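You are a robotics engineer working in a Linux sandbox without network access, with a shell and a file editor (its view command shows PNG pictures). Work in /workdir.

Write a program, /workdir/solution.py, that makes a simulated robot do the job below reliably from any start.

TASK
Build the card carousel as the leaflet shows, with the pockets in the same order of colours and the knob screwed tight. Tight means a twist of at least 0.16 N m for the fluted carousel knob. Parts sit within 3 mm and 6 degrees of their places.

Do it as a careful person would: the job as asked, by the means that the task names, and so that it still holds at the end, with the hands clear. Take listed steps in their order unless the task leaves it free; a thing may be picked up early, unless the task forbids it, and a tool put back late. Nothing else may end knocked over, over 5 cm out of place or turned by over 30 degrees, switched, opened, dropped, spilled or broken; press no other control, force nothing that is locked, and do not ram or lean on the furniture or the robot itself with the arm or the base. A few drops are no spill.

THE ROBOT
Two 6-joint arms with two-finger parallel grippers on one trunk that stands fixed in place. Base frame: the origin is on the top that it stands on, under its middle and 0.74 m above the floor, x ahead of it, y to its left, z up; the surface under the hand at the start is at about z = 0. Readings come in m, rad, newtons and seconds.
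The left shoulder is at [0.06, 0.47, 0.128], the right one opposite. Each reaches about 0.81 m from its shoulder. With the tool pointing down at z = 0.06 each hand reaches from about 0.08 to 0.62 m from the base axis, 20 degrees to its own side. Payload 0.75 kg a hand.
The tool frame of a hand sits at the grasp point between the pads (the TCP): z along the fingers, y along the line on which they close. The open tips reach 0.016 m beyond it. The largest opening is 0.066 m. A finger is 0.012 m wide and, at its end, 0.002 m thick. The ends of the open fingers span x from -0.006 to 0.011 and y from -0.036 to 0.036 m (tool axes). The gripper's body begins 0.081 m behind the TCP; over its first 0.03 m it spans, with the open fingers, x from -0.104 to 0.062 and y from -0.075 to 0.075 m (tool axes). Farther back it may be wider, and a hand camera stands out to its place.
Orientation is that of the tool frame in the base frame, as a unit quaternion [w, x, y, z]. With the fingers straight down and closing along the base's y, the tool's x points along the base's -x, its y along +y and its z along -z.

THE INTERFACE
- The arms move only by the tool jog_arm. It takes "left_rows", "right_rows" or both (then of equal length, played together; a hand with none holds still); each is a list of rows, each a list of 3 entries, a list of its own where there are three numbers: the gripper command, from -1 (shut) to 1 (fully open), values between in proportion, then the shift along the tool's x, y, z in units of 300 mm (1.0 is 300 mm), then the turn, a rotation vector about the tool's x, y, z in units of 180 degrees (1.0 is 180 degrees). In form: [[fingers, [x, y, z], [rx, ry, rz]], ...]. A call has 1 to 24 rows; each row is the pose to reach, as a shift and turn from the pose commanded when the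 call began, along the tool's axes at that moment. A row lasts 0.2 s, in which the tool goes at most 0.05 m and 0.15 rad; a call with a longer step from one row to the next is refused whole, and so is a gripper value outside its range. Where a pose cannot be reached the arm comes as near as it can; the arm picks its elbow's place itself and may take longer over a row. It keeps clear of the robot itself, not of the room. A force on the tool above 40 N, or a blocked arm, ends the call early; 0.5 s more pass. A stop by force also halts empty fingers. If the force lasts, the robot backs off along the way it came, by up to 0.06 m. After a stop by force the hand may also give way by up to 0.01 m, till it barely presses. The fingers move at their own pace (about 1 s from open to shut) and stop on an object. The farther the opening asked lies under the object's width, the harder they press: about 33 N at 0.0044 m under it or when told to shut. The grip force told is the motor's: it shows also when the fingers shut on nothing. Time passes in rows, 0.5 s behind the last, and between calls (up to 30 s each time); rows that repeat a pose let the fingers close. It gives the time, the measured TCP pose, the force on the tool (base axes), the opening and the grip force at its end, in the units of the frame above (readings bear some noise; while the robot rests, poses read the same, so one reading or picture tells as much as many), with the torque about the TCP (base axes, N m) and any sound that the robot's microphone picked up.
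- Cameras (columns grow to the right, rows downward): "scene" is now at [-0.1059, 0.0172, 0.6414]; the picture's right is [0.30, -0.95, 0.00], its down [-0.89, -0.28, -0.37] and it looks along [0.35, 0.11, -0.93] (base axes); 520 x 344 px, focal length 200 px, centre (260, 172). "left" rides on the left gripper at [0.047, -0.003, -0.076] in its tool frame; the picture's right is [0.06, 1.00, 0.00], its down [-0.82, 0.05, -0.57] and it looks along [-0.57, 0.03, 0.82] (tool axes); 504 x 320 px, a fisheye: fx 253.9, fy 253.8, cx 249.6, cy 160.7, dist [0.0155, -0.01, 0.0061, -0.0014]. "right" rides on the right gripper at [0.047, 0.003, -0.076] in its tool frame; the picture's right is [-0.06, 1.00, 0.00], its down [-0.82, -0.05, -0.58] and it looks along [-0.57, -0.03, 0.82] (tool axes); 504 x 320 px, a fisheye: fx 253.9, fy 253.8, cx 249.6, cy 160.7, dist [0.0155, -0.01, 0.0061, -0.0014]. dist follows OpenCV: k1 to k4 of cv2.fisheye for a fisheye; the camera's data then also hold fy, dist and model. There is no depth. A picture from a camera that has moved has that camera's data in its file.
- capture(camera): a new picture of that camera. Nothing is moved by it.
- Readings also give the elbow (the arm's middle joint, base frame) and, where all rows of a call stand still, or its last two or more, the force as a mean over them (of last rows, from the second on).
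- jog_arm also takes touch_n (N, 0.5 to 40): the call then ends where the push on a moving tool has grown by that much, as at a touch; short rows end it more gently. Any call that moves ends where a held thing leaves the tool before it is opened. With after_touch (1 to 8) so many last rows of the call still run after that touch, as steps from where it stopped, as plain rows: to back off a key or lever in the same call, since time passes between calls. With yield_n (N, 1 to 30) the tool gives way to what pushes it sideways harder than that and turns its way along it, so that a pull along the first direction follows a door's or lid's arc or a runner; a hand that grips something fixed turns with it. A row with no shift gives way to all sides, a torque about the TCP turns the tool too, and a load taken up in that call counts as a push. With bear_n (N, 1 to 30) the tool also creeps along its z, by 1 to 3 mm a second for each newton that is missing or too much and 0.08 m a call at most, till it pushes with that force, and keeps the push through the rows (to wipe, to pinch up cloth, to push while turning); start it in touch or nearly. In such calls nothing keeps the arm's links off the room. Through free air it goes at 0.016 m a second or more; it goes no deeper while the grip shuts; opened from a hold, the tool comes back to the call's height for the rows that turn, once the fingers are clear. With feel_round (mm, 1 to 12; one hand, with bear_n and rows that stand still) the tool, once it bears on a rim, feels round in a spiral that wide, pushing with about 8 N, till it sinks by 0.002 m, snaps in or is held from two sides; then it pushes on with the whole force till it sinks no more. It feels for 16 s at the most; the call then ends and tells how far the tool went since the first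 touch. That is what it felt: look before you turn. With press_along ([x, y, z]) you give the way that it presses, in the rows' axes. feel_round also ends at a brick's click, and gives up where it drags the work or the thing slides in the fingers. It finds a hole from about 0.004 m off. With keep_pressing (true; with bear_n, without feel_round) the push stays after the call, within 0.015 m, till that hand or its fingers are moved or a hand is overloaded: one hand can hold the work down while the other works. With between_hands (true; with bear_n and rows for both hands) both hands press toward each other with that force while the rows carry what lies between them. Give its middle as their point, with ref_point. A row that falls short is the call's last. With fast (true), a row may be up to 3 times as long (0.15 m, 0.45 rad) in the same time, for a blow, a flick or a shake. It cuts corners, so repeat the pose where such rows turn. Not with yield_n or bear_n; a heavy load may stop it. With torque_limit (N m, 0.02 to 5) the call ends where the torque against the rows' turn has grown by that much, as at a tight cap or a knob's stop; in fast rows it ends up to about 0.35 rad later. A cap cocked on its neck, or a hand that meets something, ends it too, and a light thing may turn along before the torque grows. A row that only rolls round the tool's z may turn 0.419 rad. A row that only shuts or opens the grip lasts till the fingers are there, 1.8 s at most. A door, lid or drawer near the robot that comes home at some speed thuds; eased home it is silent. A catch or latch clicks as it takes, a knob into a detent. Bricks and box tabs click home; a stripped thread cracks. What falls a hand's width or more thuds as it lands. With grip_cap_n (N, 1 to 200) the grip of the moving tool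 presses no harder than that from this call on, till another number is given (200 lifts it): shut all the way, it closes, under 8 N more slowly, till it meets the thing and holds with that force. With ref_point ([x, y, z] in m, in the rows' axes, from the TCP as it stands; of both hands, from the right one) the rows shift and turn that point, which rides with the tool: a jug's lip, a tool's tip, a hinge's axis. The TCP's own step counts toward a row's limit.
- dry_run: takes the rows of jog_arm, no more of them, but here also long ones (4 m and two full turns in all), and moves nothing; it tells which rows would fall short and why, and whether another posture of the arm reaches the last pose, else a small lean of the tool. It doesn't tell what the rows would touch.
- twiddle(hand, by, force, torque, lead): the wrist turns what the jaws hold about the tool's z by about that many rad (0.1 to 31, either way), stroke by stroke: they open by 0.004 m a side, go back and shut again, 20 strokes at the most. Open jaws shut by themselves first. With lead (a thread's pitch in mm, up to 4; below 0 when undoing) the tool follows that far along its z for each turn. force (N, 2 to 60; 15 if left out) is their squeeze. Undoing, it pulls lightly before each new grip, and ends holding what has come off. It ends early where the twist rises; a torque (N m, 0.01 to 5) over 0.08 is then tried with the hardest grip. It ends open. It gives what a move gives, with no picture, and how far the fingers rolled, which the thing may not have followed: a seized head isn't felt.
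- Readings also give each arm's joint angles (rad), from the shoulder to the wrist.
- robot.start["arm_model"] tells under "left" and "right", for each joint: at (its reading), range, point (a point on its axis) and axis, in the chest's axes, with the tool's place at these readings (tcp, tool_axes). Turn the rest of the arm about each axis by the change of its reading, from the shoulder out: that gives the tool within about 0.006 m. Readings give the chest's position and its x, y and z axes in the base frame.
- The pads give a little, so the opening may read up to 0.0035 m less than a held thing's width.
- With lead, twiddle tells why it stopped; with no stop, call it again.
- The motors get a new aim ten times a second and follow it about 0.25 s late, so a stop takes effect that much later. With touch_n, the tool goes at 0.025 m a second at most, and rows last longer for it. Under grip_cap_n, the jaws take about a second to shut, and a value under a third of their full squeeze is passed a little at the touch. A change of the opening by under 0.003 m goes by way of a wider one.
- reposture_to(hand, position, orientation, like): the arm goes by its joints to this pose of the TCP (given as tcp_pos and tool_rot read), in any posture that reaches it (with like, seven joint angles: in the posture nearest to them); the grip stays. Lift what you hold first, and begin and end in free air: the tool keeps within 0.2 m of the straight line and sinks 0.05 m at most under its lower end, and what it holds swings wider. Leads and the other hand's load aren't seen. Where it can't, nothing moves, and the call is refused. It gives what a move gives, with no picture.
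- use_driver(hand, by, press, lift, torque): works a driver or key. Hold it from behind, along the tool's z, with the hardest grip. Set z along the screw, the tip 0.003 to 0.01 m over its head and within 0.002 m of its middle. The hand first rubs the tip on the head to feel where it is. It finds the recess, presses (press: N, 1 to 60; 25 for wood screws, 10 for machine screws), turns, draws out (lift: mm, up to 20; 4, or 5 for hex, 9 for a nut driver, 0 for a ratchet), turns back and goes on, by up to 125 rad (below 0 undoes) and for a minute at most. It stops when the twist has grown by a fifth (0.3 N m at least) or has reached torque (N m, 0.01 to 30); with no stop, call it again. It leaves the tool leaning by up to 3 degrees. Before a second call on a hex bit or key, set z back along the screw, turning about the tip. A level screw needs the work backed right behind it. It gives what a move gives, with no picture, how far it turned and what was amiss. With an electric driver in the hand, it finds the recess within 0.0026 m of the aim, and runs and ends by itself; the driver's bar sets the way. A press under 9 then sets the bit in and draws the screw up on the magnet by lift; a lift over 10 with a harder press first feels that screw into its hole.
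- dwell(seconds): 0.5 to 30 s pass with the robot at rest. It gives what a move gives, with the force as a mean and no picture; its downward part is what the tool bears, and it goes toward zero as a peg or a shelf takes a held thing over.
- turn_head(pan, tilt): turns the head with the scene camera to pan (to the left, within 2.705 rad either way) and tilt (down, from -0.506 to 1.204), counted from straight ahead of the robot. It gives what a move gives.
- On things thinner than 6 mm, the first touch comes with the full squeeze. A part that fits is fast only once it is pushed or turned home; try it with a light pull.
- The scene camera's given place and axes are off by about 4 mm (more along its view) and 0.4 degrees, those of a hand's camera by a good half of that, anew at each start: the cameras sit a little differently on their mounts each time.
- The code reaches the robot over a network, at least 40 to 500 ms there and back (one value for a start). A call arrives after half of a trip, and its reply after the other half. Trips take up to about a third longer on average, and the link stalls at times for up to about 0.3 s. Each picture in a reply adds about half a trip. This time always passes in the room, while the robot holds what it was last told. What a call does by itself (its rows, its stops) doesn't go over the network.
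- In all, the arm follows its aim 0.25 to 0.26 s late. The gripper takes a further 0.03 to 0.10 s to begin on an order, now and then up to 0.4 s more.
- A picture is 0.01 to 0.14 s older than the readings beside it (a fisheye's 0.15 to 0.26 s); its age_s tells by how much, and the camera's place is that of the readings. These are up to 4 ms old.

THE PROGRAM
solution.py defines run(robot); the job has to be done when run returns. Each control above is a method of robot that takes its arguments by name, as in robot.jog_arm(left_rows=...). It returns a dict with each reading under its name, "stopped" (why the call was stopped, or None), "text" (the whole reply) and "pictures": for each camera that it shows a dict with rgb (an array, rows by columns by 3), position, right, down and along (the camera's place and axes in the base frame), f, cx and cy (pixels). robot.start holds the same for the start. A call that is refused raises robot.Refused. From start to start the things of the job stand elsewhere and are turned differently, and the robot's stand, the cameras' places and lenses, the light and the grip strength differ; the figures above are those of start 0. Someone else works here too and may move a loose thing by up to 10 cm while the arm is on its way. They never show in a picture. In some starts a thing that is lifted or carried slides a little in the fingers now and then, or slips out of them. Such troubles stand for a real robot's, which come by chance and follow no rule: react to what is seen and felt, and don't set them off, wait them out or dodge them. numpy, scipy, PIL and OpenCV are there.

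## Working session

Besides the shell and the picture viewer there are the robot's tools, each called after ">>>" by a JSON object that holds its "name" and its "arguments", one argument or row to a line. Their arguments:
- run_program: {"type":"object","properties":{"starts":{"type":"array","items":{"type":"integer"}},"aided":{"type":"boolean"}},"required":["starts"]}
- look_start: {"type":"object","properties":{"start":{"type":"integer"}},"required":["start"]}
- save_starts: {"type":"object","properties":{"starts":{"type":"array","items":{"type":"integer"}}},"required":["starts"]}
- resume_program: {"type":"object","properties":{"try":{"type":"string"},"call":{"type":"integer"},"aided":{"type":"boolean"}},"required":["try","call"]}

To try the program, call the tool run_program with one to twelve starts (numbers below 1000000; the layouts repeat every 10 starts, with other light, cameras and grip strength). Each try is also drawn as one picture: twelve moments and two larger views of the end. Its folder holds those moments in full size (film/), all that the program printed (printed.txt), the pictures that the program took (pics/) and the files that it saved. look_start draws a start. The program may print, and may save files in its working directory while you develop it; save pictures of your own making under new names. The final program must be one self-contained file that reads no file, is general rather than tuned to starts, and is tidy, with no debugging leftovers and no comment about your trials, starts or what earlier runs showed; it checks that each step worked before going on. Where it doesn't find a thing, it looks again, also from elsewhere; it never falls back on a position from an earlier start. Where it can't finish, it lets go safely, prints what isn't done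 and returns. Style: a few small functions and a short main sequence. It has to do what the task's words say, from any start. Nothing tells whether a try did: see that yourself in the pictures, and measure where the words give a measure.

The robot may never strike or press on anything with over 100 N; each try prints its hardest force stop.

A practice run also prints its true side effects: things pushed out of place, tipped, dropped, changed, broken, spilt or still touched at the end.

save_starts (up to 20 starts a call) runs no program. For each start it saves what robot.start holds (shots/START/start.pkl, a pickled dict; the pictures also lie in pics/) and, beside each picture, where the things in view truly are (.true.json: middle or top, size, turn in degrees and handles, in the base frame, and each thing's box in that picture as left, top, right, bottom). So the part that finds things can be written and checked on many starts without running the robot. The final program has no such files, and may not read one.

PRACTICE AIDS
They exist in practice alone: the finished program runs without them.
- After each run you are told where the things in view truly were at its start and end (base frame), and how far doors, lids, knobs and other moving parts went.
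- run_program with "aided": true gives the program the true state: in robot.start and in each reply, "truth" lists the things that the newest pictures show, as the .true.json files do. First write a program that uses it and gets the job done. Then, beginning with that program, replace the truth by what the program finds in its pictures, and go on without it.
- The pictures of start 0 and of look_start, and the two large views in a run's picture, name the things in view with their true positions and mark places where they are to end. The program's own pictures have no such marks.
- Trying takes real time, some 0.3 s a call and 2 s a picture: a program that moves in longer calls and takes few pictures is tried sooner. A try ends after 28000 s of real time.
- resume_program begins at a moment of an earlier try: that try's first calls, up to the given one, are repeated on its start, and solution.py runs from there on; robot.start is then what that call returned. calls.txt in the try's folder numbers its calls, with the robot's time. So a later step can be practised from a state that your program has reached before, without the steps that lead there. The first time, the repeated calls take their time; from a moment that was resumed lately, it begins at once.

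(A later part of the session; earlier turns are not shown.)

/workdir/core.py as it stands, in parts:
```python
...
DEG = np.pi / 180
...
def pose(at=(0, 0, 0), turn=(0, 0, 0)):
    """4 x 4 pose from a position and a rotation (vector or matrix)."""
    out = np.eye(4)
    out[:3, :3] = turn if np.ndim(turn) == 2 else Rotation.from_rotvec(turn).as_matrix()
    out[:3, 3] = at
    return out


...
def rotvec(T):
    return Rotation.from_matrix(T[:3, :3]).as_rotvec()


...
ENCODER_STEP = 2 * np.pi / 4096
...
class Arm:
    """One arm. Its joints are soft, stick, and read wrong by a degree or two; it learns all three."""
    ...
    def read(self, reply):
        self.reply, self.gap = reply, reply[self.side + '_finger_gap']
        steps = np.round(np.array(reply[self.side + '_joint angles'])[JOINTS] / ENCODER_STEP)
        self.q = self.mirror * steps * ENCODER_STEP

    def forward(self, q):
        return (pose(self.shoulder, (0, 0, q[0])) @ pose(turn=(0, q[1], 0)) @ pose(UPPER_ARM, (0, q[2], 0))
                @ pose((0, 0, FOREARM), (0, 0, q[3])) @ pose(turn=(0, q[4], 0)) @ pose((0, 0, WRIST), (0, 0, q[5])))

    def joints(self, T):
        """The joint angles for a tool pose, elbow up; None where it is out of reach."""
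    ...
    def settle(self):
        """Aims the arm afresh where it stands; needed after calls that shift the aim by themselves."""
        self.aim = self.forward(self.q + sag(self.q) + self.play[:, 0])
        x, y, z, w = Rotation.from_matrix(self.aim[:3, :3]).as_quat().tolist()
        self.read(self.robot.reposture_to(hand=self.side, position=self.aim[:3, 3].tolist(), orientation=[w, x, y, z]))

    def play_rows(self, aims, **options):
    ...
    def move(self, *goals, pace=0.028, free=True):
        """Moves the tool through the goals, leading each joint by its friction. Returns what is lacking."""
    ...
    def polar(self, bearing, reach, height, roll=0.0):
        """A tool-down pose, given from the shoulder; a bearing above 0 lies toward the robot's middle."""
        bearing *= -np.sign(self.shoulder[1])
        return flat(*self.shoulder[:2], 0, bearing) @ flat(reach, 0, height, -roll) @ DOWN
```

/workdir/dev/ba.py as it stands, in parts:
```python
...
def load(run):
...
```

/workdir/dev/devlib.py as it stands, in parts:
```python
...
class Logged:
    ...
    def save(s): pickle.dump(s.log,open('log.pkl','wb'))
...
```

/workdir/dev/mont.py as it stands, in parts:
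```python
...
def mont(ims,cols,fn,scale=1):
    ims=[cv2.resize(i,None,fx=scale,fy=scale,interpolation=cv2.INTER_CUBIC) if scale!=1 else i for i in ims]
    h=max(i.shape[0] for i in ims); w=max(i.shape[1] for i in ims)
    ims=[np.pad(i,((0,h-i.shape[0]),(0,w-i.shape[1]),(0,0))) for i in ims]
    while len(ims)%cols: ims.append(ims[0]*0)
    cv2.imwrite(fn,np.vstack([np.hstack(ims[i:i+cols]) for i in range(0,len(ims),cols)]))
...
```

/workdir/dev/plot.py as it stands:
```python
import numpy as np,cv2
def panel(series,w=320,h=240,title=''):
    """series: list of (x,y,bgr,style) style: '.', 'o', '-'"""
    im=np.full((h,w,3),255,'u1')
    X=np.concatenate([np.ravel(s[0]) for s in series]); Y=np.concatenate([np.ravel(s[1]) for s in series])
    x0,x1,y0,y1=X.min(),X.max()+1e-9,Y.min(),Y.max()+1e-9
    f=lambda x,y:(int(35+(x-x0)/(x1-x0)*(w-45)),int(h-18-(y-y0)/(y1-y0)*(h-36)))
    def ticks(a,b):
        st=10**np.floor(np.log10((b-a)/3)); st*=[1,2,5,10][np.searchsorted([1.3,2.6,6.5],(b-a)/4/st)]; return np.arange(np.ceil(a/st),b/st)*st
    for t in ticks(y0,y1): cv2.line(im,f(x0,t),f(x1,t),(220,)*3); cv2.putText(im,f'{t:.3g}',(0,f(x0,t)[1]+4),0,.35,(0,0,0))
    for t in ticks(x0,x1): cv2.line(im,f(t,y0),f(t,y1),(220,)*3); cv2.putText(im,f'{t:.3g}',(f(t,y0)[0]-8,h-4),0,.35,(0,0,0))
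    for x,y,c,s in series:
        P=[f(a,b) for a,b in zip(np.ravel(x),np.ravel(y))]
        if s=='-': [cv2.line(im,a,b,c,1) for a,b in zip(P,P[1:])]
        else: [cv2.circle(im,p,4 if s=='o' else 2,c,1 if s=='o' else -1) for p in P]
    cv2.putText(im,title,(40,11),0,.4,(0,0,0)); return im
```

View /workdir/tmp/m.png

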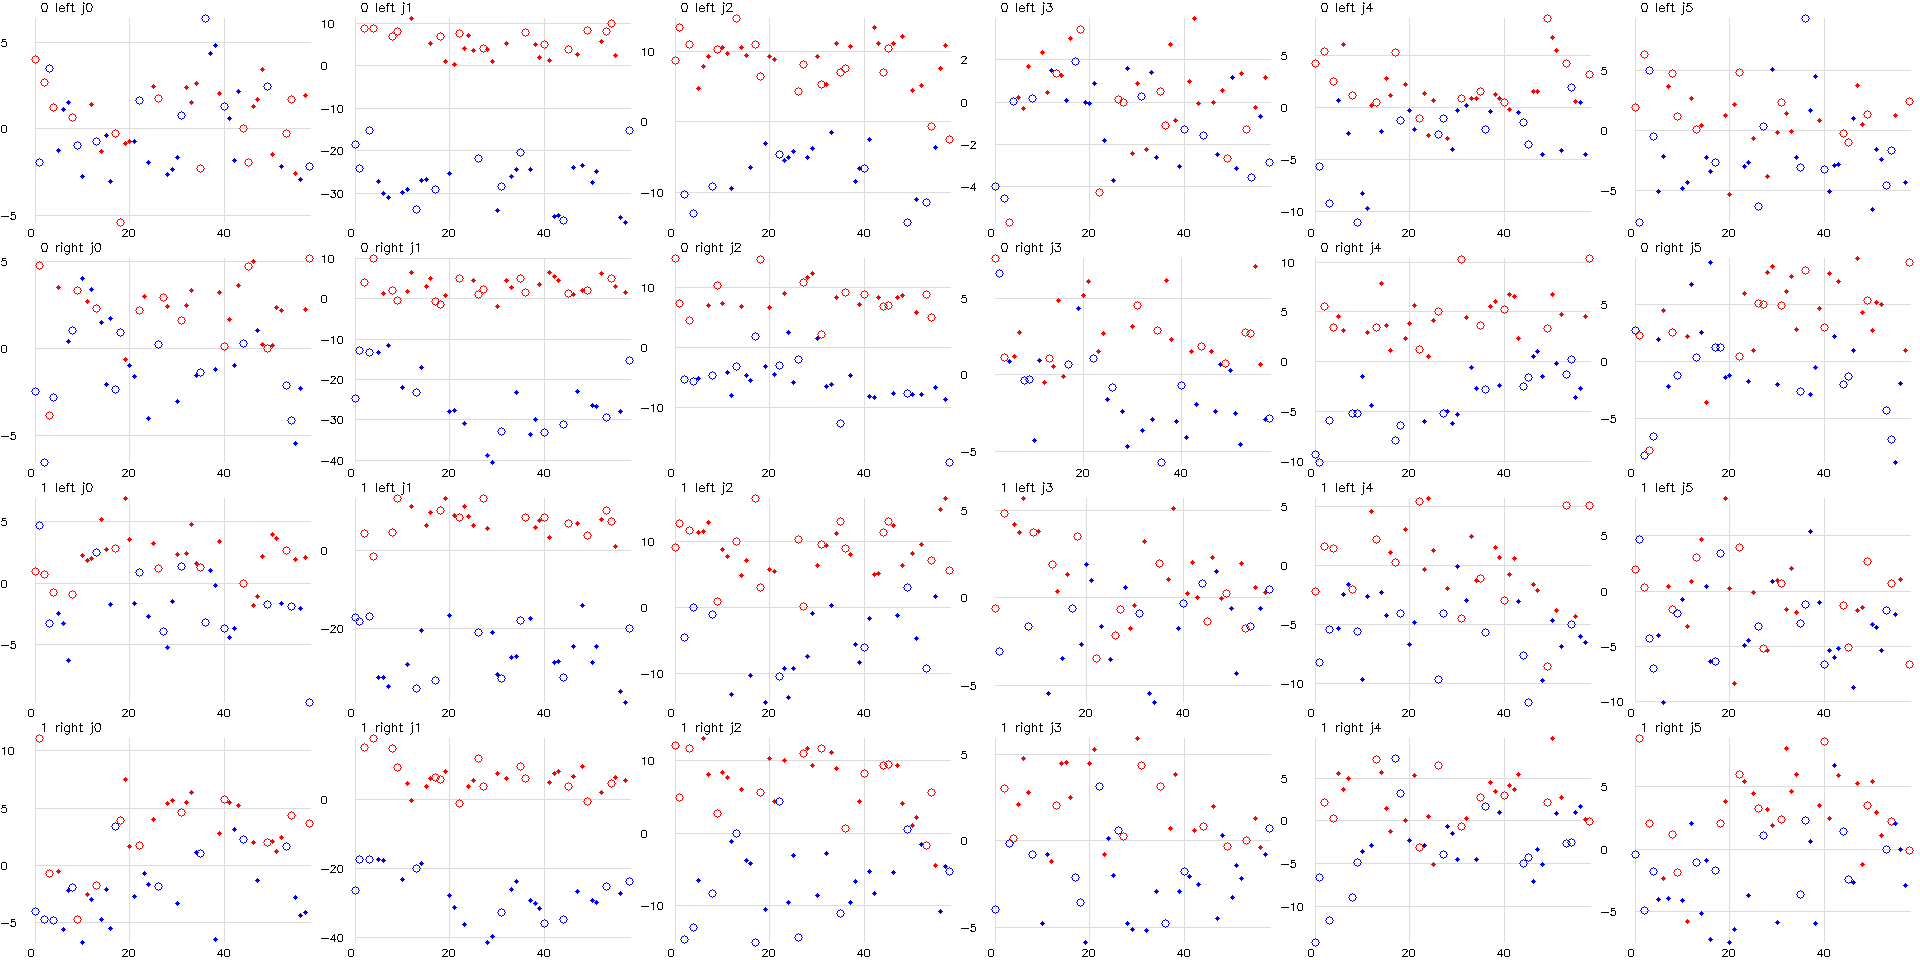

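```bash
cd /workdir && cat > tmp/t_fr2.py <<'E'
import sys,pickle; sys.path[:0]=['.','dev']
from core import *
from plot import panel; from mont import mont
class R: pass
def series(run,side):
    log=pickle.load(open(run+'/log.pkl','rb')); r=R(); r.start=log[0][2]; a=Arm(r,side); aim=None; out=[]
    for n,k,rep in log[1:]:
        if n=='reposture_to' and k['hand']==side:
            w,x,y,z=k['orientation']; aim=pose(k['position'],Rotation.from_quat([x,y,z,w]).as_matrix())
        elif n=='jog_arm' and side+'_rows' in k:
            g,s,t=k[side+'_rows'][-1]; aim=aim@pose(np.array(s)*.3,np.array(t)*np.pi)
            a.read(rep); qc=a.joints(aim); T=a.forward(a.q)
            J=np.array([np.r_[(a.forward(a.q+d)-T)[:3,3],rotvec(a.forward(a.q+d)@inv(T))]/1e-6 for d in np.eye(6)*1e-6])
            tau=J@np.r_[rep.get(side+'_mean force',rep[side+'_wrist_force']),rep[side+'_torque']]
            out.append((qc-a.q,tau,a.q,len(k[side+'_rows'])))
    return [np.array(x) for x in zip(*out)]
if __name__=='__main__':
  ims=[]
  for run,side in [('runs/006_start0','left'),('runs/006_start1','right')]:
    e,tau,q,n=series(run,side)
    ok=abs(e[:,0])<0.02; e,tau=e[ok],tau[ok]
    for j in range(6): ims.append(panel([(e[:,j]*1000,tau[:,j],(0,0,255),'.')],title=f'{side} j{j} tau vs e'))
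    for j in range(6): ims.append(panel([(np.arange(len(e)),e[:,j]*1000,(0,0,255),'-')],title=f'{side} j{j} e'))
  mont(ims,6,'tmp/m.png')
E
python3 tmp/t_fr2.py; sed -n 20,40p runs/006_start0/calls.txt; python3 - <<'E'
import pickle
log=pickle.load(open('/workdir/runs/006_start0/log.pkl','rb'))
for n,k,r in log[20:30]:
    if n=='jog_arm': print(len(k['left_rows']), r['t'], [l for l in r['text'].split('\n') if not l.startswith(('left_','right_','chest','head'))])
E
```

```text
20 61.0 s jog_arm
21 63.0 s jog_arm
22 68.8 s jog_arm
23 73.8 s jog_arm
24 76.9 s jog_arm
25 79.0 s jog_arm
26 81.0 s jog_arm
27 83.0 s jog_arm
28 88.9 s jog_arm
29 93.4 s jog_arm
30 95.3 s jog_arm
31 97.4 s jog_arm
32 99.4 s jog_arm
33 105.2 s jog_arm
34 111.0 s jog_arm
35 112.5 s jog_arm
36 115.7 s jog_arm
37 117.7 s jog_arm
38 119.8 s jog_arm
39 121.8 s jog_arm
40 127.7 s jog_arm
5 61.0 ['t: 61.0', "left joints allow a turn about the tool's z of: [4.887, -1.047]"]
5 63.0 ['t: 63.0', "left joints allow a turn about the tool's z of: [4.887, -1.047]"]
24 68.8 ['t: 68.8', "left joints allow a turn about the tool's z of: [4.712, -1.222]"]
20 73.8 ['t: 73.8', "left joints allow a turn about the tool's z of: [3.491, -2.443]"]
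10 76.9 ['t: 76.9', "left joints allow a turn about the tool's z of: [3.491, -2.443]"]
5 79.0 ['t: 79.0', "left joints allow a turn about the tool's z of: [3.491, -2.443]"]
5 81.0 ['t: 81.0', "left joints allow a turn about the tool's z of: [3.491, -2.443]"]
5 83.0 ['t: 83.0', "left joints allow a turn about the tool's z of: [3.491, -2.618]"]
24 88.9 ['t: 88.9', "left joints allow a turn about the tool's z of: [3.491, -2.618]"]
17 93.4 ['t: 93.4', "left joints allow a turn about the tool's z of: [2.443, -3.491]"]
```

View /workdir/tmp/m.png

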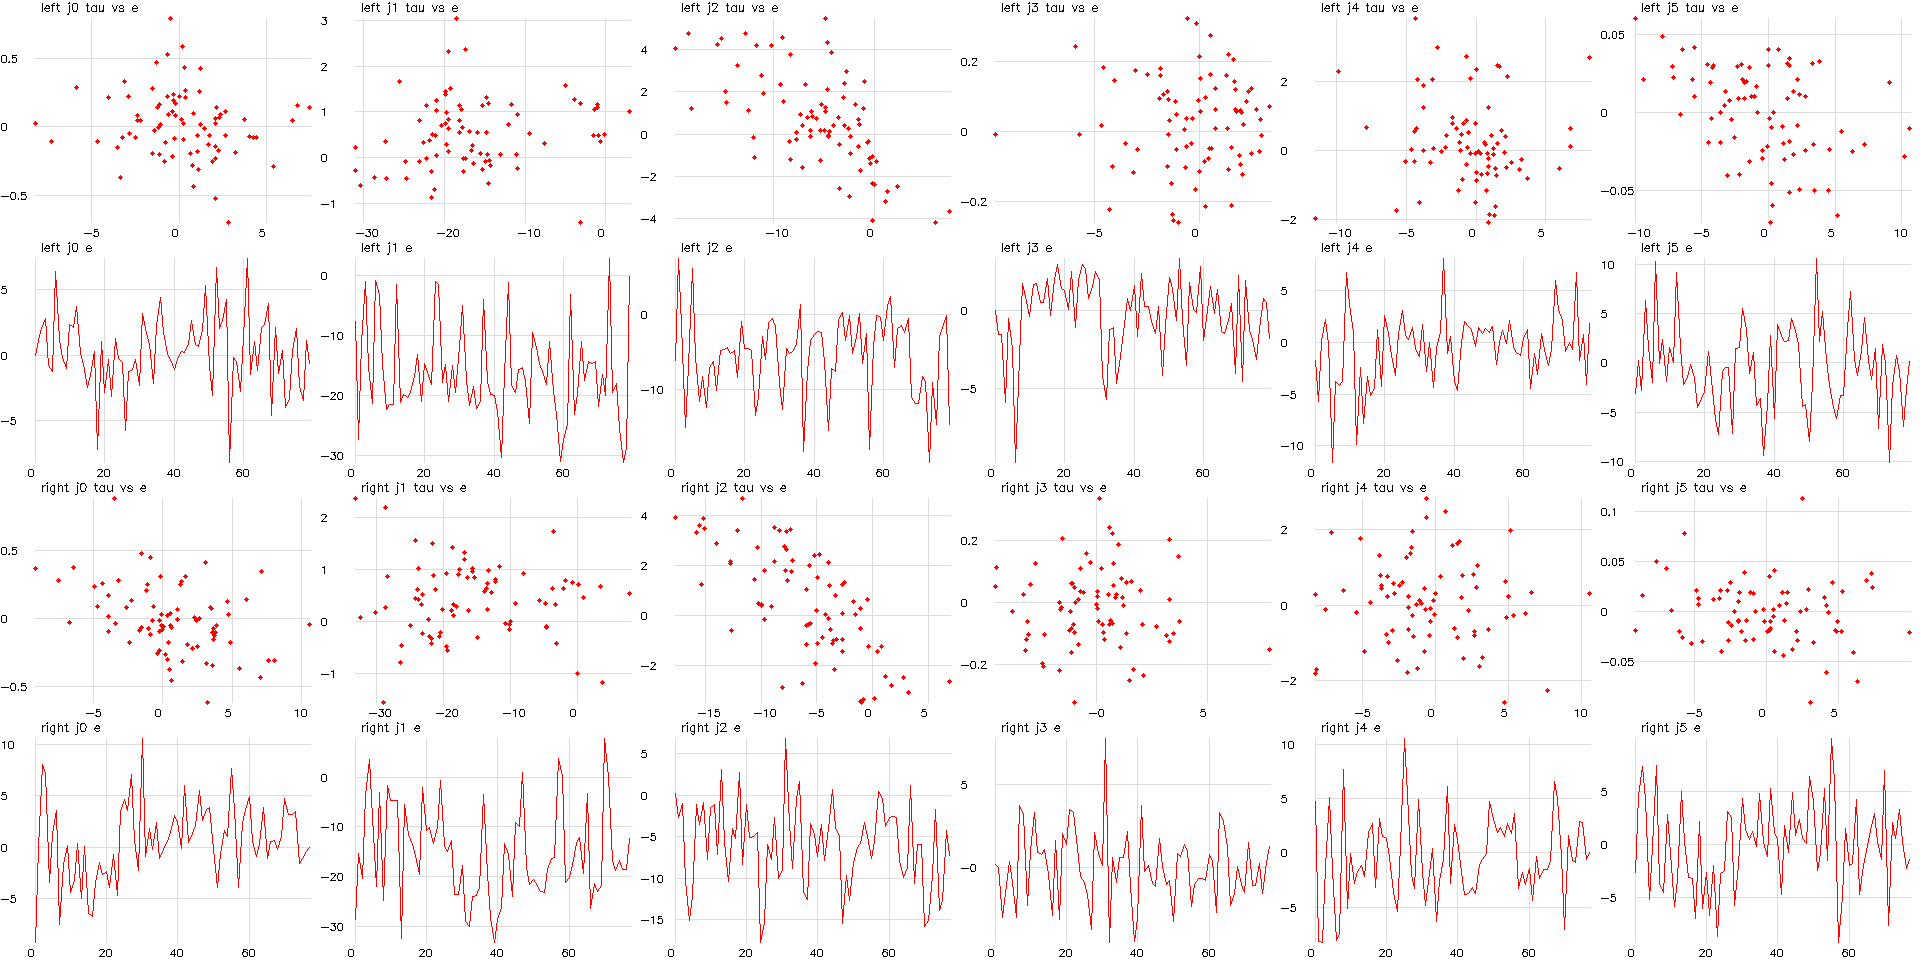

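```bash
cd /workdir && cat > solution.py <<'E'
import sys; sys.path[:0]=['/workdir/dev','/workdir']
from devlib import Logged
from core import *
import pickle
def run(robot):
    robot=Logged(robot); data=[]
    try:
        a=Arm(robot,'right'); a.settle(); T=a.polar(20*DEG,0.45,0.2,0.5); a.move(a.polar(20*DEG,0.3,0.3),T)
        q0=a.joints(a.aim)
        for j,st in ((0,.001),(1,.002),(4,.001),(5,.001)):
            for k in [*range(1,16),*range(14,-16,-1),*range(-14,1)]:
                q=q0.copy(); q[j]+=k*st; a.play_rows([a.forward(q)]*3)
                data.append((j,q,a.q,a.reply['right_mean force'],a.reply['right_torque'],a.reply['t']))
    finally:
        robot.save(); pickle.dump(data,open('data.pkl','wb'))
E
```

```text
(no output)
```

>>> {"name": "run_program", "arguments": {
  "starts": [8]
}}

```text
start 8: the program ran to its end; ended at 297 s after 242 calls; force stops 0; side effects: none; picture: runs/007_start8/film.png
truly, at the start (base frame, m): carousel foot middle [0.15, -0.042, 0.057], turned 70.0 degrees; white thrust ring middle [-0.056, 0.24, 0.004], turned 49.0 degrees; grey carousel hub middle [0.216, -0.272, 0.035], turned -15.0 degrees; red card pocket middle [0.205, 0.177, 0.025], turned -170.0 degrees; yellow card pocket middle [0.076, -0.315, 0.025], turned -106.0 degrees; blue card pocket middle [-0.006, -0.24, 0.025], turned -80.0 degrees; green card pocket middle [0.278, 0.325, 0.025], turned 94.0 degrees; fluted carousel knob middle [0.011, 0.162, 0.014], turned -154.0 degrees
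truly, at the end (base frame, m): carousel foot middle [0.15, -0.042, 0.057], turned 70.0 degrees; white thrust ring middle [-0.056, 0.24, 0.004], turned 49.0 degrees; grey carousel hub middle [0.216, -0.272, 0.035], turned -15.0 degrees; red card pocket middle [0.205, 0.177, 0.025], turned -170.0 degrees; yellow card pocket middle [0.076, -0.315, 0.025], turned -106.0 degrees; blue card pocket middle [-0.006, -0.24, 0.025], turned -80.0 degrees; green card pocket middle [0.278, 0.325, 0.025], turned 94.0 degrees; fluted carousel knob middle [0.011, 0.162, 0.014], turned -154.0 degrees
```

```bash
cd /workdir && cat > tmp/t_fr3.py <<'E'
import sys,pickle; sys.path[:0]=['.','dev']
from core import *
from plot import panel; from mont import mont
D=pickle.load(open(sys.argv[1]+'/data.pkl','rb'))
ims=[]
for j in sorted(set(d[0] for d in D)):
    d=[x for x in D if x[0]==j]; qc,q,F,M=[np.array([x[i] for x in d]) for i in (1,2,3,4)]; n=np.arange(len(d))
    ims.append(panel([(n,(qc[:,j]-qc[-1,j])*1000,(0,0,0),'-'),(n,(q[:,j]-qc[-1,j])*1000,(0,0,255),'.')],480,title=f'j{j} cmd, meas'))
    C=[(0,0,255),(0,160,0),(255,0,0),(0,160,200),(200,0,200),(200,160,0)]
    ims.append(panel([(n,(q[:,i]-qc[:,i])*1000,C[i],'-') for i in range(6) if i!=j],480,title='others'))
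    ims.append(panel([(n,F[:,i],C[i],'-') for i in range(3)],480,title='F'))
    ims.append(panel([(n,M[:,i],C[i],'-') for i in range(3)],480,title='M'))
mont(ims,4,'tmp/m.png')
E
python3 tmp/t_fr3.py runs/007_start8
```

```text
(no output)
```

View /workdir/tmp/m.png

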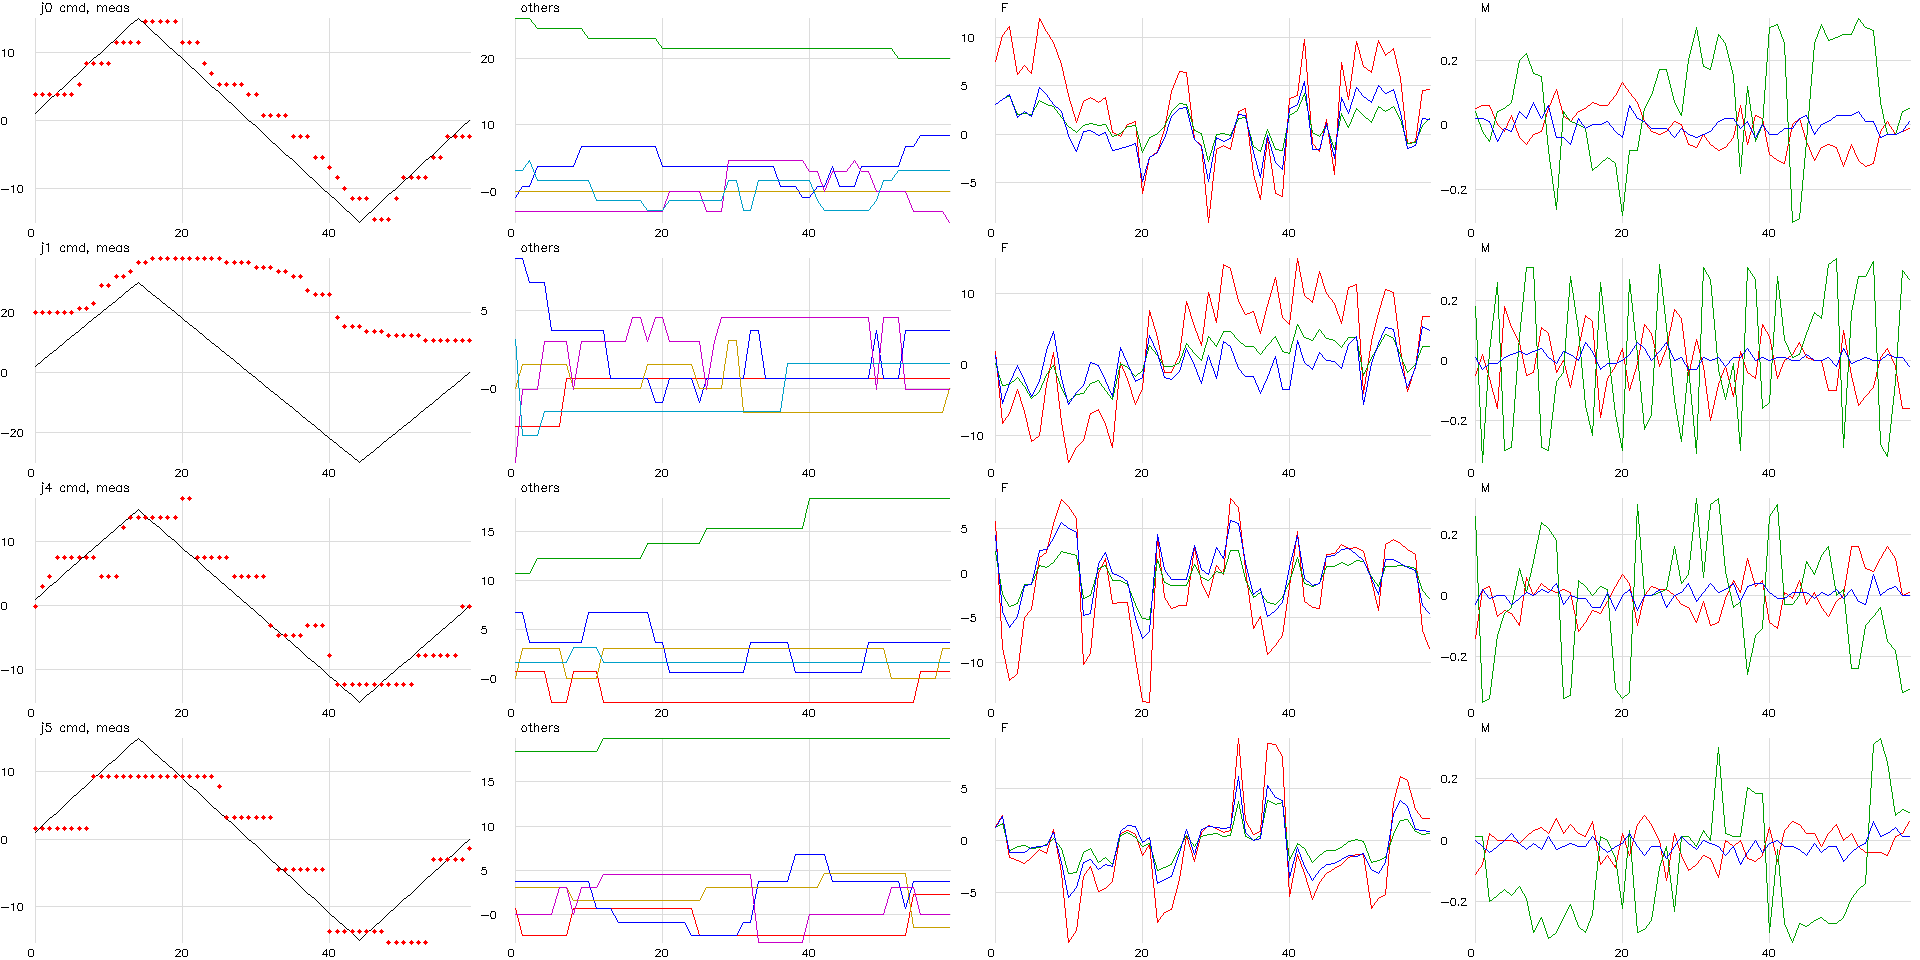

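```bash
cd /workdir && python3 - <<'E'
import sys,pickle; sys.path[:0]=['.','dev']
from core import *
np.set_printoptions(precision=1,suppress=True,linewidth=200)
log=pickle.load(open('runs/007_start8/log.pkl','rb'))
class R: pass
r=R(); r.start=log[0][2]; a=Arm(r,'right')
D=pickle.load(open('runs/007_start8/data.pkl','rb'))
q0=D[-1][1]
for i in list(range(180,240)):
    j,qc,q,F,M,t=D[i]; rep=log[3+i][2]
    print(i-180,t,((qc-q0)*1000)[j].round(),((q-q0)/ENCODER_STEP).round(),np.array(F),M,rep['right_tcp_pos'],rep['right_tool_rot'],rep['right_elbow'],np.array(rep['left_joint angles'])*1000,rep['left_wrist_force'])
E
```

```text
0 225.2 1.0 [ 0. 12.  2.  2. -0.  1.] [1.3 1.2 1.2] [-0.11, 0.01, 0.0] [0.4833, -0.3157, 0.1975] [-0.003, 0.077, 0.997, 0.0] [0.2031, -0.4181, 0.3939] [  -2. -335.    0. 1583.    0. 1902.   -3.] [-0.2, -0.7, 0.0]
1 226.5 2.0 [-2. 12.  2.  2. -0.  1.] [2.4 1.6 2.3] [-0.08, 0.01, -0.02] [0.4833, -0.3158, 0.1973] [-0.003, 0.077, 0.997, 0.0] [0.2031, -0.4181, 0.3939] [  -2. -335.    0. 1583.    0. 1902.   -3.] [0.1, -0.6, -0.5]
2 227.7 3.0 [-2. 12.  2.  2. -0.  1.] [-1.6 -1.  -1.1] [0.02, -0.2, -0.04] [0.4832, -0.3158, 0.1973] [-0.003, 0.077, 0.997, 0.0] [0.2031, -0.4181, 0.3939] [  -2. -335.    0. 1583.    0. 1902.   -3.] [-0.5, 0.2, -0.2]
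3 228.9 4.0 [-2. 12.  2.  2. -0.  1.] [-2.  -0.6 -1.2] [0.0, -0.18, -0.02] [0.4832, -0.3158, 0.1973] [-0.003, 0.077, 0.997, 0.0] [0.2031, -0.4181, 0.3939] [  -2. -335.    0. 1583.    0. 1902.   -3.] [0.4, 0.2, 0.8]
4 230.1 5.0 [-2. 12.  2.  2. -0.  1.] [-2.3 -0.5 -1.2] [0.0, -0.16, 0.0] [0.4832, -0.3158, 0.1973] [-0.003, 0.077, 0.997, 0.0] [0.2031, -0.4181, 0.3939] [  -2. -335.    0. 1583.    0. 1902.   -3.] [-0.2, 0.2, -0.5]
5 231.3 6.0 [-2. 12.  2.  2. -0.  1.] [-1.7 -0.8 -0.7] [0.0, -0.18, 0.02] [0.4832, -0.3158, 0.1973] [-0.003, 0.077, 0.997, 0.0] [0.2031, -0.4181, 0.3939] [  -2. -335.    0. 1583.    0. 1902.   -3.] [-0.3, -0.2, -0.9]
6 232.6 7.0 [-2. 12.  2.  2.  2.  1.] [-0.9 -0.7 -0.6] [-0.01, -0.15, -0.01] [0.4832, -0.3158, 0.1973] [-0.003, 0.077, 0.997, 0.0] [0.2031, -0.4181, 0.3939] [  -2. -335.    0. 1583.    0. 1902.   -3.] [0.8, -0.5, -0.1]
7 233.8 8.0 [-2. 12.  2.  2.  2.  1.] [-1.2 -0.3 -0.5] [0.01, -0.19, -0.03] [0.4832, -0.3158, 0.1973] [-0.003, 0.077, 0.997, 0.0] [0.2031, -0.4181, 0.3939] [  -2. -335.    0. 1583.    0. 1902.   -3.] [0.3, 0.5, 0.6]
8 235.0 9.0 [ 0. 12.  2.  1. -0.  6.] [1.  0.1 0.8] [0.03, -0.3, -0.01] [0.4833, -0.3159, 0.1973] [-0.003, 0.081, 0.997, -0.001] [0.2031, -0.4181, 0.3939] [  -2. -335.    0. 1583.    0. 1902.   -3.] [-0.2, 0.3, -0.1]
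9 236.2 10.0 [ 0. 12.  2.  1.  2.  6.] [-3.1 -0.8 -2.1] [0.04, -0.25, -0.03] [0.4833, -0.3159, 0.1973] [-0.003, 0.081, 0.997, -0.001] [0.2031, -0.4181, 0.3939] [  -2. -335.    0. 1583.    0. 1902.   -3.] [0.1, -0.3, -0.5]
10 237.5 11.0 [ 0. 12.  2.  1.  2.  6.] [-9.8 -3.2 -5.6] [0.02, -0.32, 0.01] [0.4832, -0.3159, 0.1975] [-0.004, 0.081, 0.997, -0.001] [0.2031, -0.4181, 0.3939] [  -2. -335.    0. 1583.    0. 1902.   -3.] [0.0, -0.1, 0.1]
11 238.7 12.0 [ 0. 12.  0.  1.  2.  6.] [-8.7 -3.1 -4.6] [0.07, -0.3, -0.03] [0.4834, -0.3159, 0.1977] [-0.003, 0.081, 0.997, -0.001] [0.2031, -0.4181, 0.3939] [  -2. -335.    0. 1583.    0. 1902.   -3.] [-0.2, -0.3, -1.2]
12 239.9 13.0 [ 0. 13.  0.  1.  3.  6.] [-3.5 -1.2 -2.2] [0.02, -0.25, -0.02] [0.4834, -0.3159, 0.1978] [-0.003, 0.081, 0.997, -0.001] [0.203, -0.4181, 0.3932] [  -2. -335.    0. 1583.    0. 1902.   -3.] [0.2, 0.3, -0.4]
13 241.1 14.0 [ 0. 13.  0.  1.  3.  6.] [-2.5 -0.8 -1.9] [0.05, -0.21, -0.01] [0.4834, -0.316, 0.1978] [-0.003, 0.081, 0.997, -0.001] [0.203, -0.4181, 0.3932] [  -2. -335.    0. 1583.    0. 1902.   -3.] [0.8, -0.9, 0.7]
14 242.3 15.0 [ 0. 13. -1.  1.  3.  6.] [-5.  -2.1 -2.9] [0.02, -0.28, -0.02] [0.4834, -0.3159, 0.1979] [-0.003, 0.081, 0.997, -0.001] [0.203, -0.4181, 0.3932] [  -2. -335.    0. 1583.    0. 1902.   -3.] [0.4, -0.7, -1.2]
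15 243.5 14.0 [ 0. 13. -1.  1.  3.  6.] [-4.7 -1.7 -2.4] [0.01, -0.3, -0.02] [0.4834, -0.3158, 0.198] [-0.003, 0.081, 0.997, -0.001] [0.203, -0.4181, 0.3932] [  -2. -335.    0. 1583.    0. 1902.   -3.] [-0.6, -0.4, -0.4]
16 244.8 13.0 [ 0. 13. -1.  1.  3.  6.] [-4.  -2.4 -2.5] [0.06, -0.24, 0.01] [0.4834, -0.3158, 0.198] [-0.003, 0.081, 0.997, -0.001] [0.203, -0.4181, 0.3932] [  -2. -335.    0. 1583.    0. 1902.   -3.] [1.0, -0.2, -0.1]
17 246.0 12.0 [ 0. 13. -1.  1.  3.  6.] [0.7 0.5 0.9] [-0.08, 0.01, -0.02] [0.4834, -0.3158, 0.198] [-0.003, 0.081, 0.997, -0.001] [0.203, -0.4181, 0.3932] [  -2. -335.    0. 1583.    0. 1902.   -3.] [-0.2, -0.3, 0.4]
18 247.2 11.0 [ 0. 13. -1.  1.  3.  6.] [1.  0.8 1.5] [-0.05, 0.0, -0.04] [0.4834, -0.3158, 0.1979] [-0.004, 0.081, 0.997, -0.001] [0.203, -0.4181, 0.3932] [  -2. -335.    0. 1583.    0. 1902.   -3.] [-0.4, -0.1, 0.5]
19 248.4 10.0 [ 0. 13. -1.  1.  3.  6.] [0.6 0.2 1.4] [-0.09, -0.06, -0.02] [0.4833, -0.3158, 0.1978] [-0.004, 0.081, 0.997, -0.001] [0.203, -0.4181, 0.3932] [  -2. -335.    0. 1583.    0. 1902.   -3.] [-1.0, -1.1, 0.4]
20 249.6 9.0 [ 0. 13. -1.  1.  3.  6.] [-1.4 -0.6 -0.2] [0.02, -0.22, -0.01] [0.4833, -0.3158, 0.1978] [-0.004, 0.081, 0.997, -0.001] [0.203, -0.4181, 0.3932] [  -2. -335.    0. 1583.    0. 1902.   -3.] [0.8, 0.3, 0.4]
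21 250.8 8.0 [ 0. 13. -1.  1.  3.  6.] [-0.4 -0.3  0.3] [-0.05, 0.03, 0.02] [0.4833, -0.3158, 0.1978] [-0.004, 0.081, 0.997, -0.001] [0.203, -0.4181, 0.3932] [  -2. -335.    0. 1583.    0. 1902.   -3.] [-0.8, 0.4, 0.6]
22 252.1 7.0 [ 0. 13. -1.  1.  3.  6.] [-8.  -2.9 -4.1] [0.05, -0.3, -0.02] [0.4834, -0.3158, 0.1978] [-0.004, 0.081, 0.997, -0.001] [0.203, -0.4181, 0.3932] [  -2. -335.    0. 1583.    0. 1902.   -3.] [-0.2, -0.2, -0.1]
23 253.3 6.0 [ 0. 13. -1.  1.  3.  6.] [-7.  -2.6 -3.8] [0.08, -0.29, -0.05] [0.4835, -0.3158, 0.198] [-0.004, 0.081, 0.997, -0.001] [0.203, -0.4181, 0.3932] [  -2. -335.    0. 1583.    0. 1902.   -3.] [-0.4, 0.6, -0.4]
24 254.5 5.0 [ 0. 13. -2.  1.  3.  6.] [-6.7 -2.3 -3.5] [0.05, -0.26, -0.02] [0.4836, -0.3157, 0.1981] [-0.004, 0.081, 0.997, -0.001] [0.203, -0.4181, 0.3932] [  -2. -335.    0. 1583.    0. 1902.   -3.] [-0.9, 0.2, -0.7]
25 255.7 4.0 [-2. 13. -2.  1.  3.  5.] [-3.8 -0.7 -1.1] [0.0, -0.09, -0.02] [0.4837, -0.3159, 0.1981] [-0.004, 0.08, 0.997, -0.001] [0.203, -0.4181, 0.3932] [  -2. -335.    0. 1583.    0. 1902.   -3.] [0.2, 0.2, -0.2]
26 256.9 3.0 [-2. 13. -2.  2.  3.  2.] [0.5 0.5 1.1] [-0.13, -0.02, -0.06] [0.4836, -0.3158, 0.1981] [-0.003, 0.078, 0.997, -0.001] [0.203, -0.4181, 0.3932] [  -2. -335.    0. 1583.    0. 1902.   -3.] [-0.2, -0.3, 0.8]
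27 258.1 2.0 [-2. 13. -2.  2.  3.  2.] [-2.1 -0.6 -1.4] [0.02, -0.23, -0.02] [0.4836, -0.3159, 0.1981] [-0.003, 0.078, 0.997, -0.001] [0.203, -0.4181, 0.3932] [  -2. -335.    0. 1583.    0. 1902.   -3.] [0.3, 0.0, -0.1]
28 259.3 1.0 [-2. 13. -2.  2.  3.  2.] [0.7 0.4 1. ] [-0.05, 0.01, 0.01] [0.4836, -0.3159, 0.198] [-0.003, 0.078, 0.997, -0.001] [0.203, -0.4181, 0.3932] [  -2. -335.    0. 1583.    0. 1902.   -3.] [-0.3, 0.1, 0.0]
29 260.6 0.0 [-2. 13. -2.  2.  3.  2.] [1.4 0.6 1.3] [-0.1, 0.01, -0.01] [0.4836, -0.3159, 0.1979] [-0.003, 0.078, 0.997, -0.001] [0.203, -0.4181, 0.3932] [  -2. -335.    0. 1583.    0. 1902.   -3.] [-0.2, 0.1, 0.0]
30 261.8 -1.0 [-2. 13. -2.  2.  3.  2.] [1.1 0.7 1.2] [-0.08, -0.02, -0.03] [0.4835, -0.3159, 0.1978] [-0.003, 0.078, 0.997, -0.001] [0.203, -0.4181, 0.3932] [  -2. -335.    0. 1583.    0. 1902.   -3.] [0.4, -0.6, -0.1]
31 263.0 -2.0 [-2. 13. -1.  2.  3.  2.] [0.8 0.4 1.1] [-0.05, 0.03, 0.0] [0.4835, -0.3159, 0.1977] [-0.004, 0.078, 0.997, 0.0] [0.203, -0.4181, 0.3932] [  -2. -335.    0. 1583.    0. 1902.   -3.] [0.5, 0.0, 0.1]
32 264.2 -3.0 [-2. 13. -1.  2.  3.  2.] [1.  0.5 1.2] [-0.06, 0.0, -0.01] [0.4835, -0.3159, 0.1977] [-0.004, 0.078, 0.997, 0.0] [0.203, -0.4181, 0.3932] [  -2. -335.    0. 1583.    0. 1902.   -3.] [-0.1, -0.7, 0.2]
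33 265.4 -4.0 [-2. 13.  2.  2. -2. -3.] [9.9 3.8 6.2] [-0.12, 0.3, -0.02] [0.4842, -0.3156, 0.1963] [-0.003, 0.075, 0.997, 0.0] [0.203, -0.4181, 0.3932] [  -2. -335.    0. 1583.    0. 1902.   -3.] [0.3, 0.6, -1.0]
34 266.7 -5.0 [-2. 13.  2.  2. -2. -3.] [1.9 0.4 0.8] [0.0, 0.02, -0.05] [0.4841, -0.3156, 0.1962] [-0.003, 0.075, 0.997, 0.0] [0.203, -0.4181, 0.3932] [  -2. -335.    0. 1583.    0. 1902.   -3.] [-0.4, -0.3, 0.4]
35 267.9 -6.0 [-2. 13.  2.  2. -2. -3.] [ 0.6  0.  -0. ] [-0.02, 0.01, -0.02] [0.4841, -0.3156, 0.1962] [-0.003, 0.075, 0.997, 0.0] [0.203, -0.4181, 0.3932] [  -2. -335.    0. 1583.    0. 1902.   -3.] [0.6, -0.7, -0.8]
36 269.1 -7.0 [-2. 13.  2.  2. -2. -3.] [0.9 0.4 0.2] [0.0, 0.01, -0.08] [0.4841, -0.3156, 0.1963] [-0.003, 0.075, 0.997, 0.0] [0.203, -0.4181, 0.3932] [  -2. -335.    0. 1583.    0. 1902.   -3.] [-0.2, 0.3, 0.2]
37 270.3 -8.0 [-2. 13.  2.  2. -2. -3.] [9.4 3.9 5.4] [-0.06, 0.17, -0.04] [0.484, -0.3156, 0.1961] [-0.003, 0.074, 0.997, 0.0] [0.203, -0.4181, 0.3932] [  -2. -335.    0. 1583.    0. 1902.   -3.] [-0.6, 0.1, 0.4]
38 271.6 -9.0 [-2. 13.  4.  2. -2. -3.] [9.3 3.5 4.2] [-0.07, 0.15, 0.0] [0.4839, -0.3157, 0.1959] [-0.003, 0.074, 0.997, 0.0] [0.203, -0.4181, 0.3932] [  -2. -335.    0. 1583.    0. 1902.   -3.] [0.7, 0.4, -0.3]
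39 272.8 -10.0 [-2. 13.  4.  2. -2. -3.] [8.2 3.7 3.9] [-0.05, 0.15, -0.04] [0.4838, -0.3158, 0.1958] [-0.003, 0.074, 0.997, 0.0] [0.203, -0.4181, 0.3932] [  -2. -335.    0. 1583.    0. 1902.   -3.] [-0.5, -0.7, 0.2]
40 274.0 -11.0 [-2. 13.  4.  2. -0. -9.] [-5.4 -1.9 -3.6] [0.04, -0.3, -0.01] [0.4832, -0.3157, 0.1958] [-0.004, 0.07, 0.998, 0.0] [0.203, -0.4181, 0.3932] [  -2. -335.    0. 1583.    0. 1902.   -3.] [-0.4, 0.3, -0.3]
41 275.2 -12.0 [-2. 13.  4.  2. -0. -9.] [-1.4 -0.3 -0.7] [-0.07, -0.03, 0.0] [0.4832, -0.3157, 0.1959] [-0.004, 0.07, 0.998, 0.0] [0.203, -0.4181, 0.3932] [  -2. -335.    0. 1583.    0. 1902.   -3.] [0.2, -0.9, 0.2]
42 276.4 -13.0 [-2. 13.  4.  3. -0. -9.] [-3.2 -0.7 -2.5] [0.03, -0.27, -0.02] [0.4833, -0.3157, 0.1959] [-0.004, 0.07, 0.998, 0.0] [0.203, -0.4181, 0.3932] [  -2. -335.    0. 1583.    0. 1902.   -3.] [0.4, -0.7, -1.4]
43 277.7 -14.0 [-2. 13.  2.  3. -0. -9.] [-5.7 -2.1 -3.9] [0.06, -0.33, -0.02] [0.4832, -0.3157, 0.1961] [-0.004, 0.07, 0.998, 0.0] [0.203, -0.4181, 0.3932] [  -2. -335.    0. 1583.    0. 1902.   -3.] [-0.7, 0.2, -0.2]
44 278.9 -15.0 [-2. 13.  2.  3. -0. -9.] [-4.  -1.4 -2.9] [0.05, -0.27, -0.03] [0.4833, -0.3156, 0.1962] [-0.004, 0.07, 0.998, 0.0] [0.203, -0.4181, 0.3932] [  -2. -335.    0. 1583.    0. 1902.   -3.] [-0.6, 0.3, -0.6]
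45 280.1 -14.0 [-2. 13.  2.  3. -0. -9.] [-3.2 -0.9 -2.4] [0.02, -0.28, -0.05] [0.4833, -0.3156, 0.1963] [-0.004, 0.07, 0.998, 0.0] [0.203, -0.4181, 0.3932] [  -2. -335.    0. 1583.    0. 1902.   -3.] [-0.6, 0.0, 0.6]
46 281.3 -13.0 [-2. 13.  2.  3. -0. -9.] [-2.7 -1.  -2.3] [0.02, -0.26, -0.01] [0.4834, -0.3159, 0.1964] [-0.004, 0.07, 0.998, 0.0] [0.203, -0.4181, 0.3932] [  -2. -335.    0. 1583.    0. 1902.   -3.] [-0.4, 0.7, 0.1]
47 282.5 -12.0 [-2. 13.  2.  3. -0. -9.] [-2.3 -0.7 -1.9] [-0.02, -0.25, -0.04] [0.4834, -0.3159, 0.1965] [-0.004, 0.07, 0.998, 0.0] [0.203, -0.4181, 0.3932] [  -2. -335.    0. 1583.    0. 1902.   -3.] [0.3, -0.1, 0.7]
48 283.7 -11.0 [ -2.  13.   2.   3.  -0. -10.] [-1.6 -0.1 -1.5] [0.02, -0.27, -0.02] [0.4834, -0.316, 0.1965] [-0.004, 0.07, 0.998, 0.0] [0.203, -0.4181, 0.3932] [  -2. -335.    0. 1583.    0. 1902.   -3.] [0.2, -0.9, -0.4]
49 284.9 -10.0 [ -2.  13.   2.   3.  -0. -10.] [-1.4  0.1 -1.5] [0.05, -0.27, -0.02] [0.4834, -0.3161, 0.1966] [-0.004, 0.07, 0.998, 0.0] [0.203, -0.4181, 0.3932] [  -2. -335.    0. 1583.    0. 1902.   -3.] [-0.1, 0.0, -0.2]
50 286.1 -9.0 [ -2.  13.   2.   3.  -0. -10.] [-1.4 -0.1 -1.2] [0.0, -0.25, -0.07] [0.4834, -0.3161, 0.1966] [-0.004, 0.07, 0.998, 0.0] [0.203, -0.4181, 0.3932] [  -2. -335.    0. 1583.    0. 1902.   -3.] [-0.4, -1.0, -1.3]
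51 287.4 -8.0 [ -2.  13.   2.   3.   2. -10.] [-6.6 -2.2 -2.8] [0.02, -0.19, -0.04] [0.4835, -0.3161, 0.1967] [-0.004, 0.07, 0.998, 0.0] [0.203, -0.4181, 0.3932] [  -2. -335.    0. 1583.    0. 1902.   -3.] [1.1, -0.1, 0.6]
52 288.6 -7.0 [ -2.  13.   2.   3.   2. -10.] [-5.7 -1.9 -3.2] [-0.02, -0.16, -0.02] [0.4836, -0.3161, 0.1968] [-0.004, 0.07, 0.998, 0.0] [0.203, -0.4181, 0.3932] [  -2. -335.    0. 1583.    0. 1902.   -3.] [-0.4, -0.4, 0.1]
53 289.8 -6.0 [ -2.  13.   0.   3.   2. -10.] [-5.2 -1.6 -2.1] [-0.04, -0.14, -0.01] [0.4836, -0.3161, 0.1969] [-0.004, 0.07, 0.998, 0.001] [0.203, -0.4181, 0.3932] [  -2. -335.    0. 1583.    0. 1902.   -3.] [0.6, -0.2, -0.7]
54 291.0 -5.0 [ 1. 13.  2. -1.  2. -2.] [3.7 0.6 2.5] [-0.04, 0.31, 0.06] [0.4836, -0.3159, 0.1969] [-0.003, 0.074, 0.997, -0.002] [0.203, -0.4181, 0.3932] [  -2. -335.    0. 1583.    0. 1902.   -3.] [0.2, -0.6, 0.4]
55 292.2 -4.0 [ 1. 13.  2. -1. -0. -2.] [6.2 1.9 3.9] [-0.04, 0.33, 0.01] [0.4836, -0.3158, 0.1967] [-0.003, 0.074, 0.997, -0.002] [0.203, -0.4181, 0.3932] [  -2. -335.    0. 1583.    0. 1902.   -3.] [0.2, -0.8, 0.5]
56 293.5 -3.0 [ 1. 13.  2. -1. -0. -2.] [5.8 2.  3.3] [-0.05, 0.25, 0.02] [0.4835, -0.3158, 0.1966] [-0.003, 0.074, 0.997, -0.002] [0.203, -0.4181, 0.3932] [  -2. -335.    0. 1583.    0. 1902.   -3.] [0.0, 0.1, -0.1]
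57 294.7 -2.0 [ 1. 13.  2. -1. -0. -2.] [3.  0.8 1. ] [0.01, 0.08, 0.04] [0.4835, -0.3158, 0.1965] [-0.003, 0.074, 0.997, -0.002] [0.203, -0.4181, 0.3932] [  -2. -335.    0. 1583.    0. 1902.   -3.] [0.2, -0.7, 0.4]
58 295.9 -1.0 [ 1. 13.  2. -1. -0. -2.] [2.1 0.6 1. ] [0.02, 0.1, 0.01] [0.4835, -0.3158, 0.1965] [-0.003, 0.074, 0.997, -0.002] [0.203, -0.4181, 0.3932] [  -2. -335.    0. 1583.    0. 1902.   -3.] [-0.8, -0.5, -0.2]
59 297.2 0.0 [ 1. 13.  2. -1. -0. -1.] [2.1 0.7 0.9] [0.06, 0.09, 0.01] [0.4834, -0.3158, 0.1965] [-0.003, 0.074, 0.997, -0.002] [0.203, -0.4181, 0.3932] [  -2. -335.    0. 1583.    0. 1902.   -3.] [0.2, 0.3, 0.5]
```

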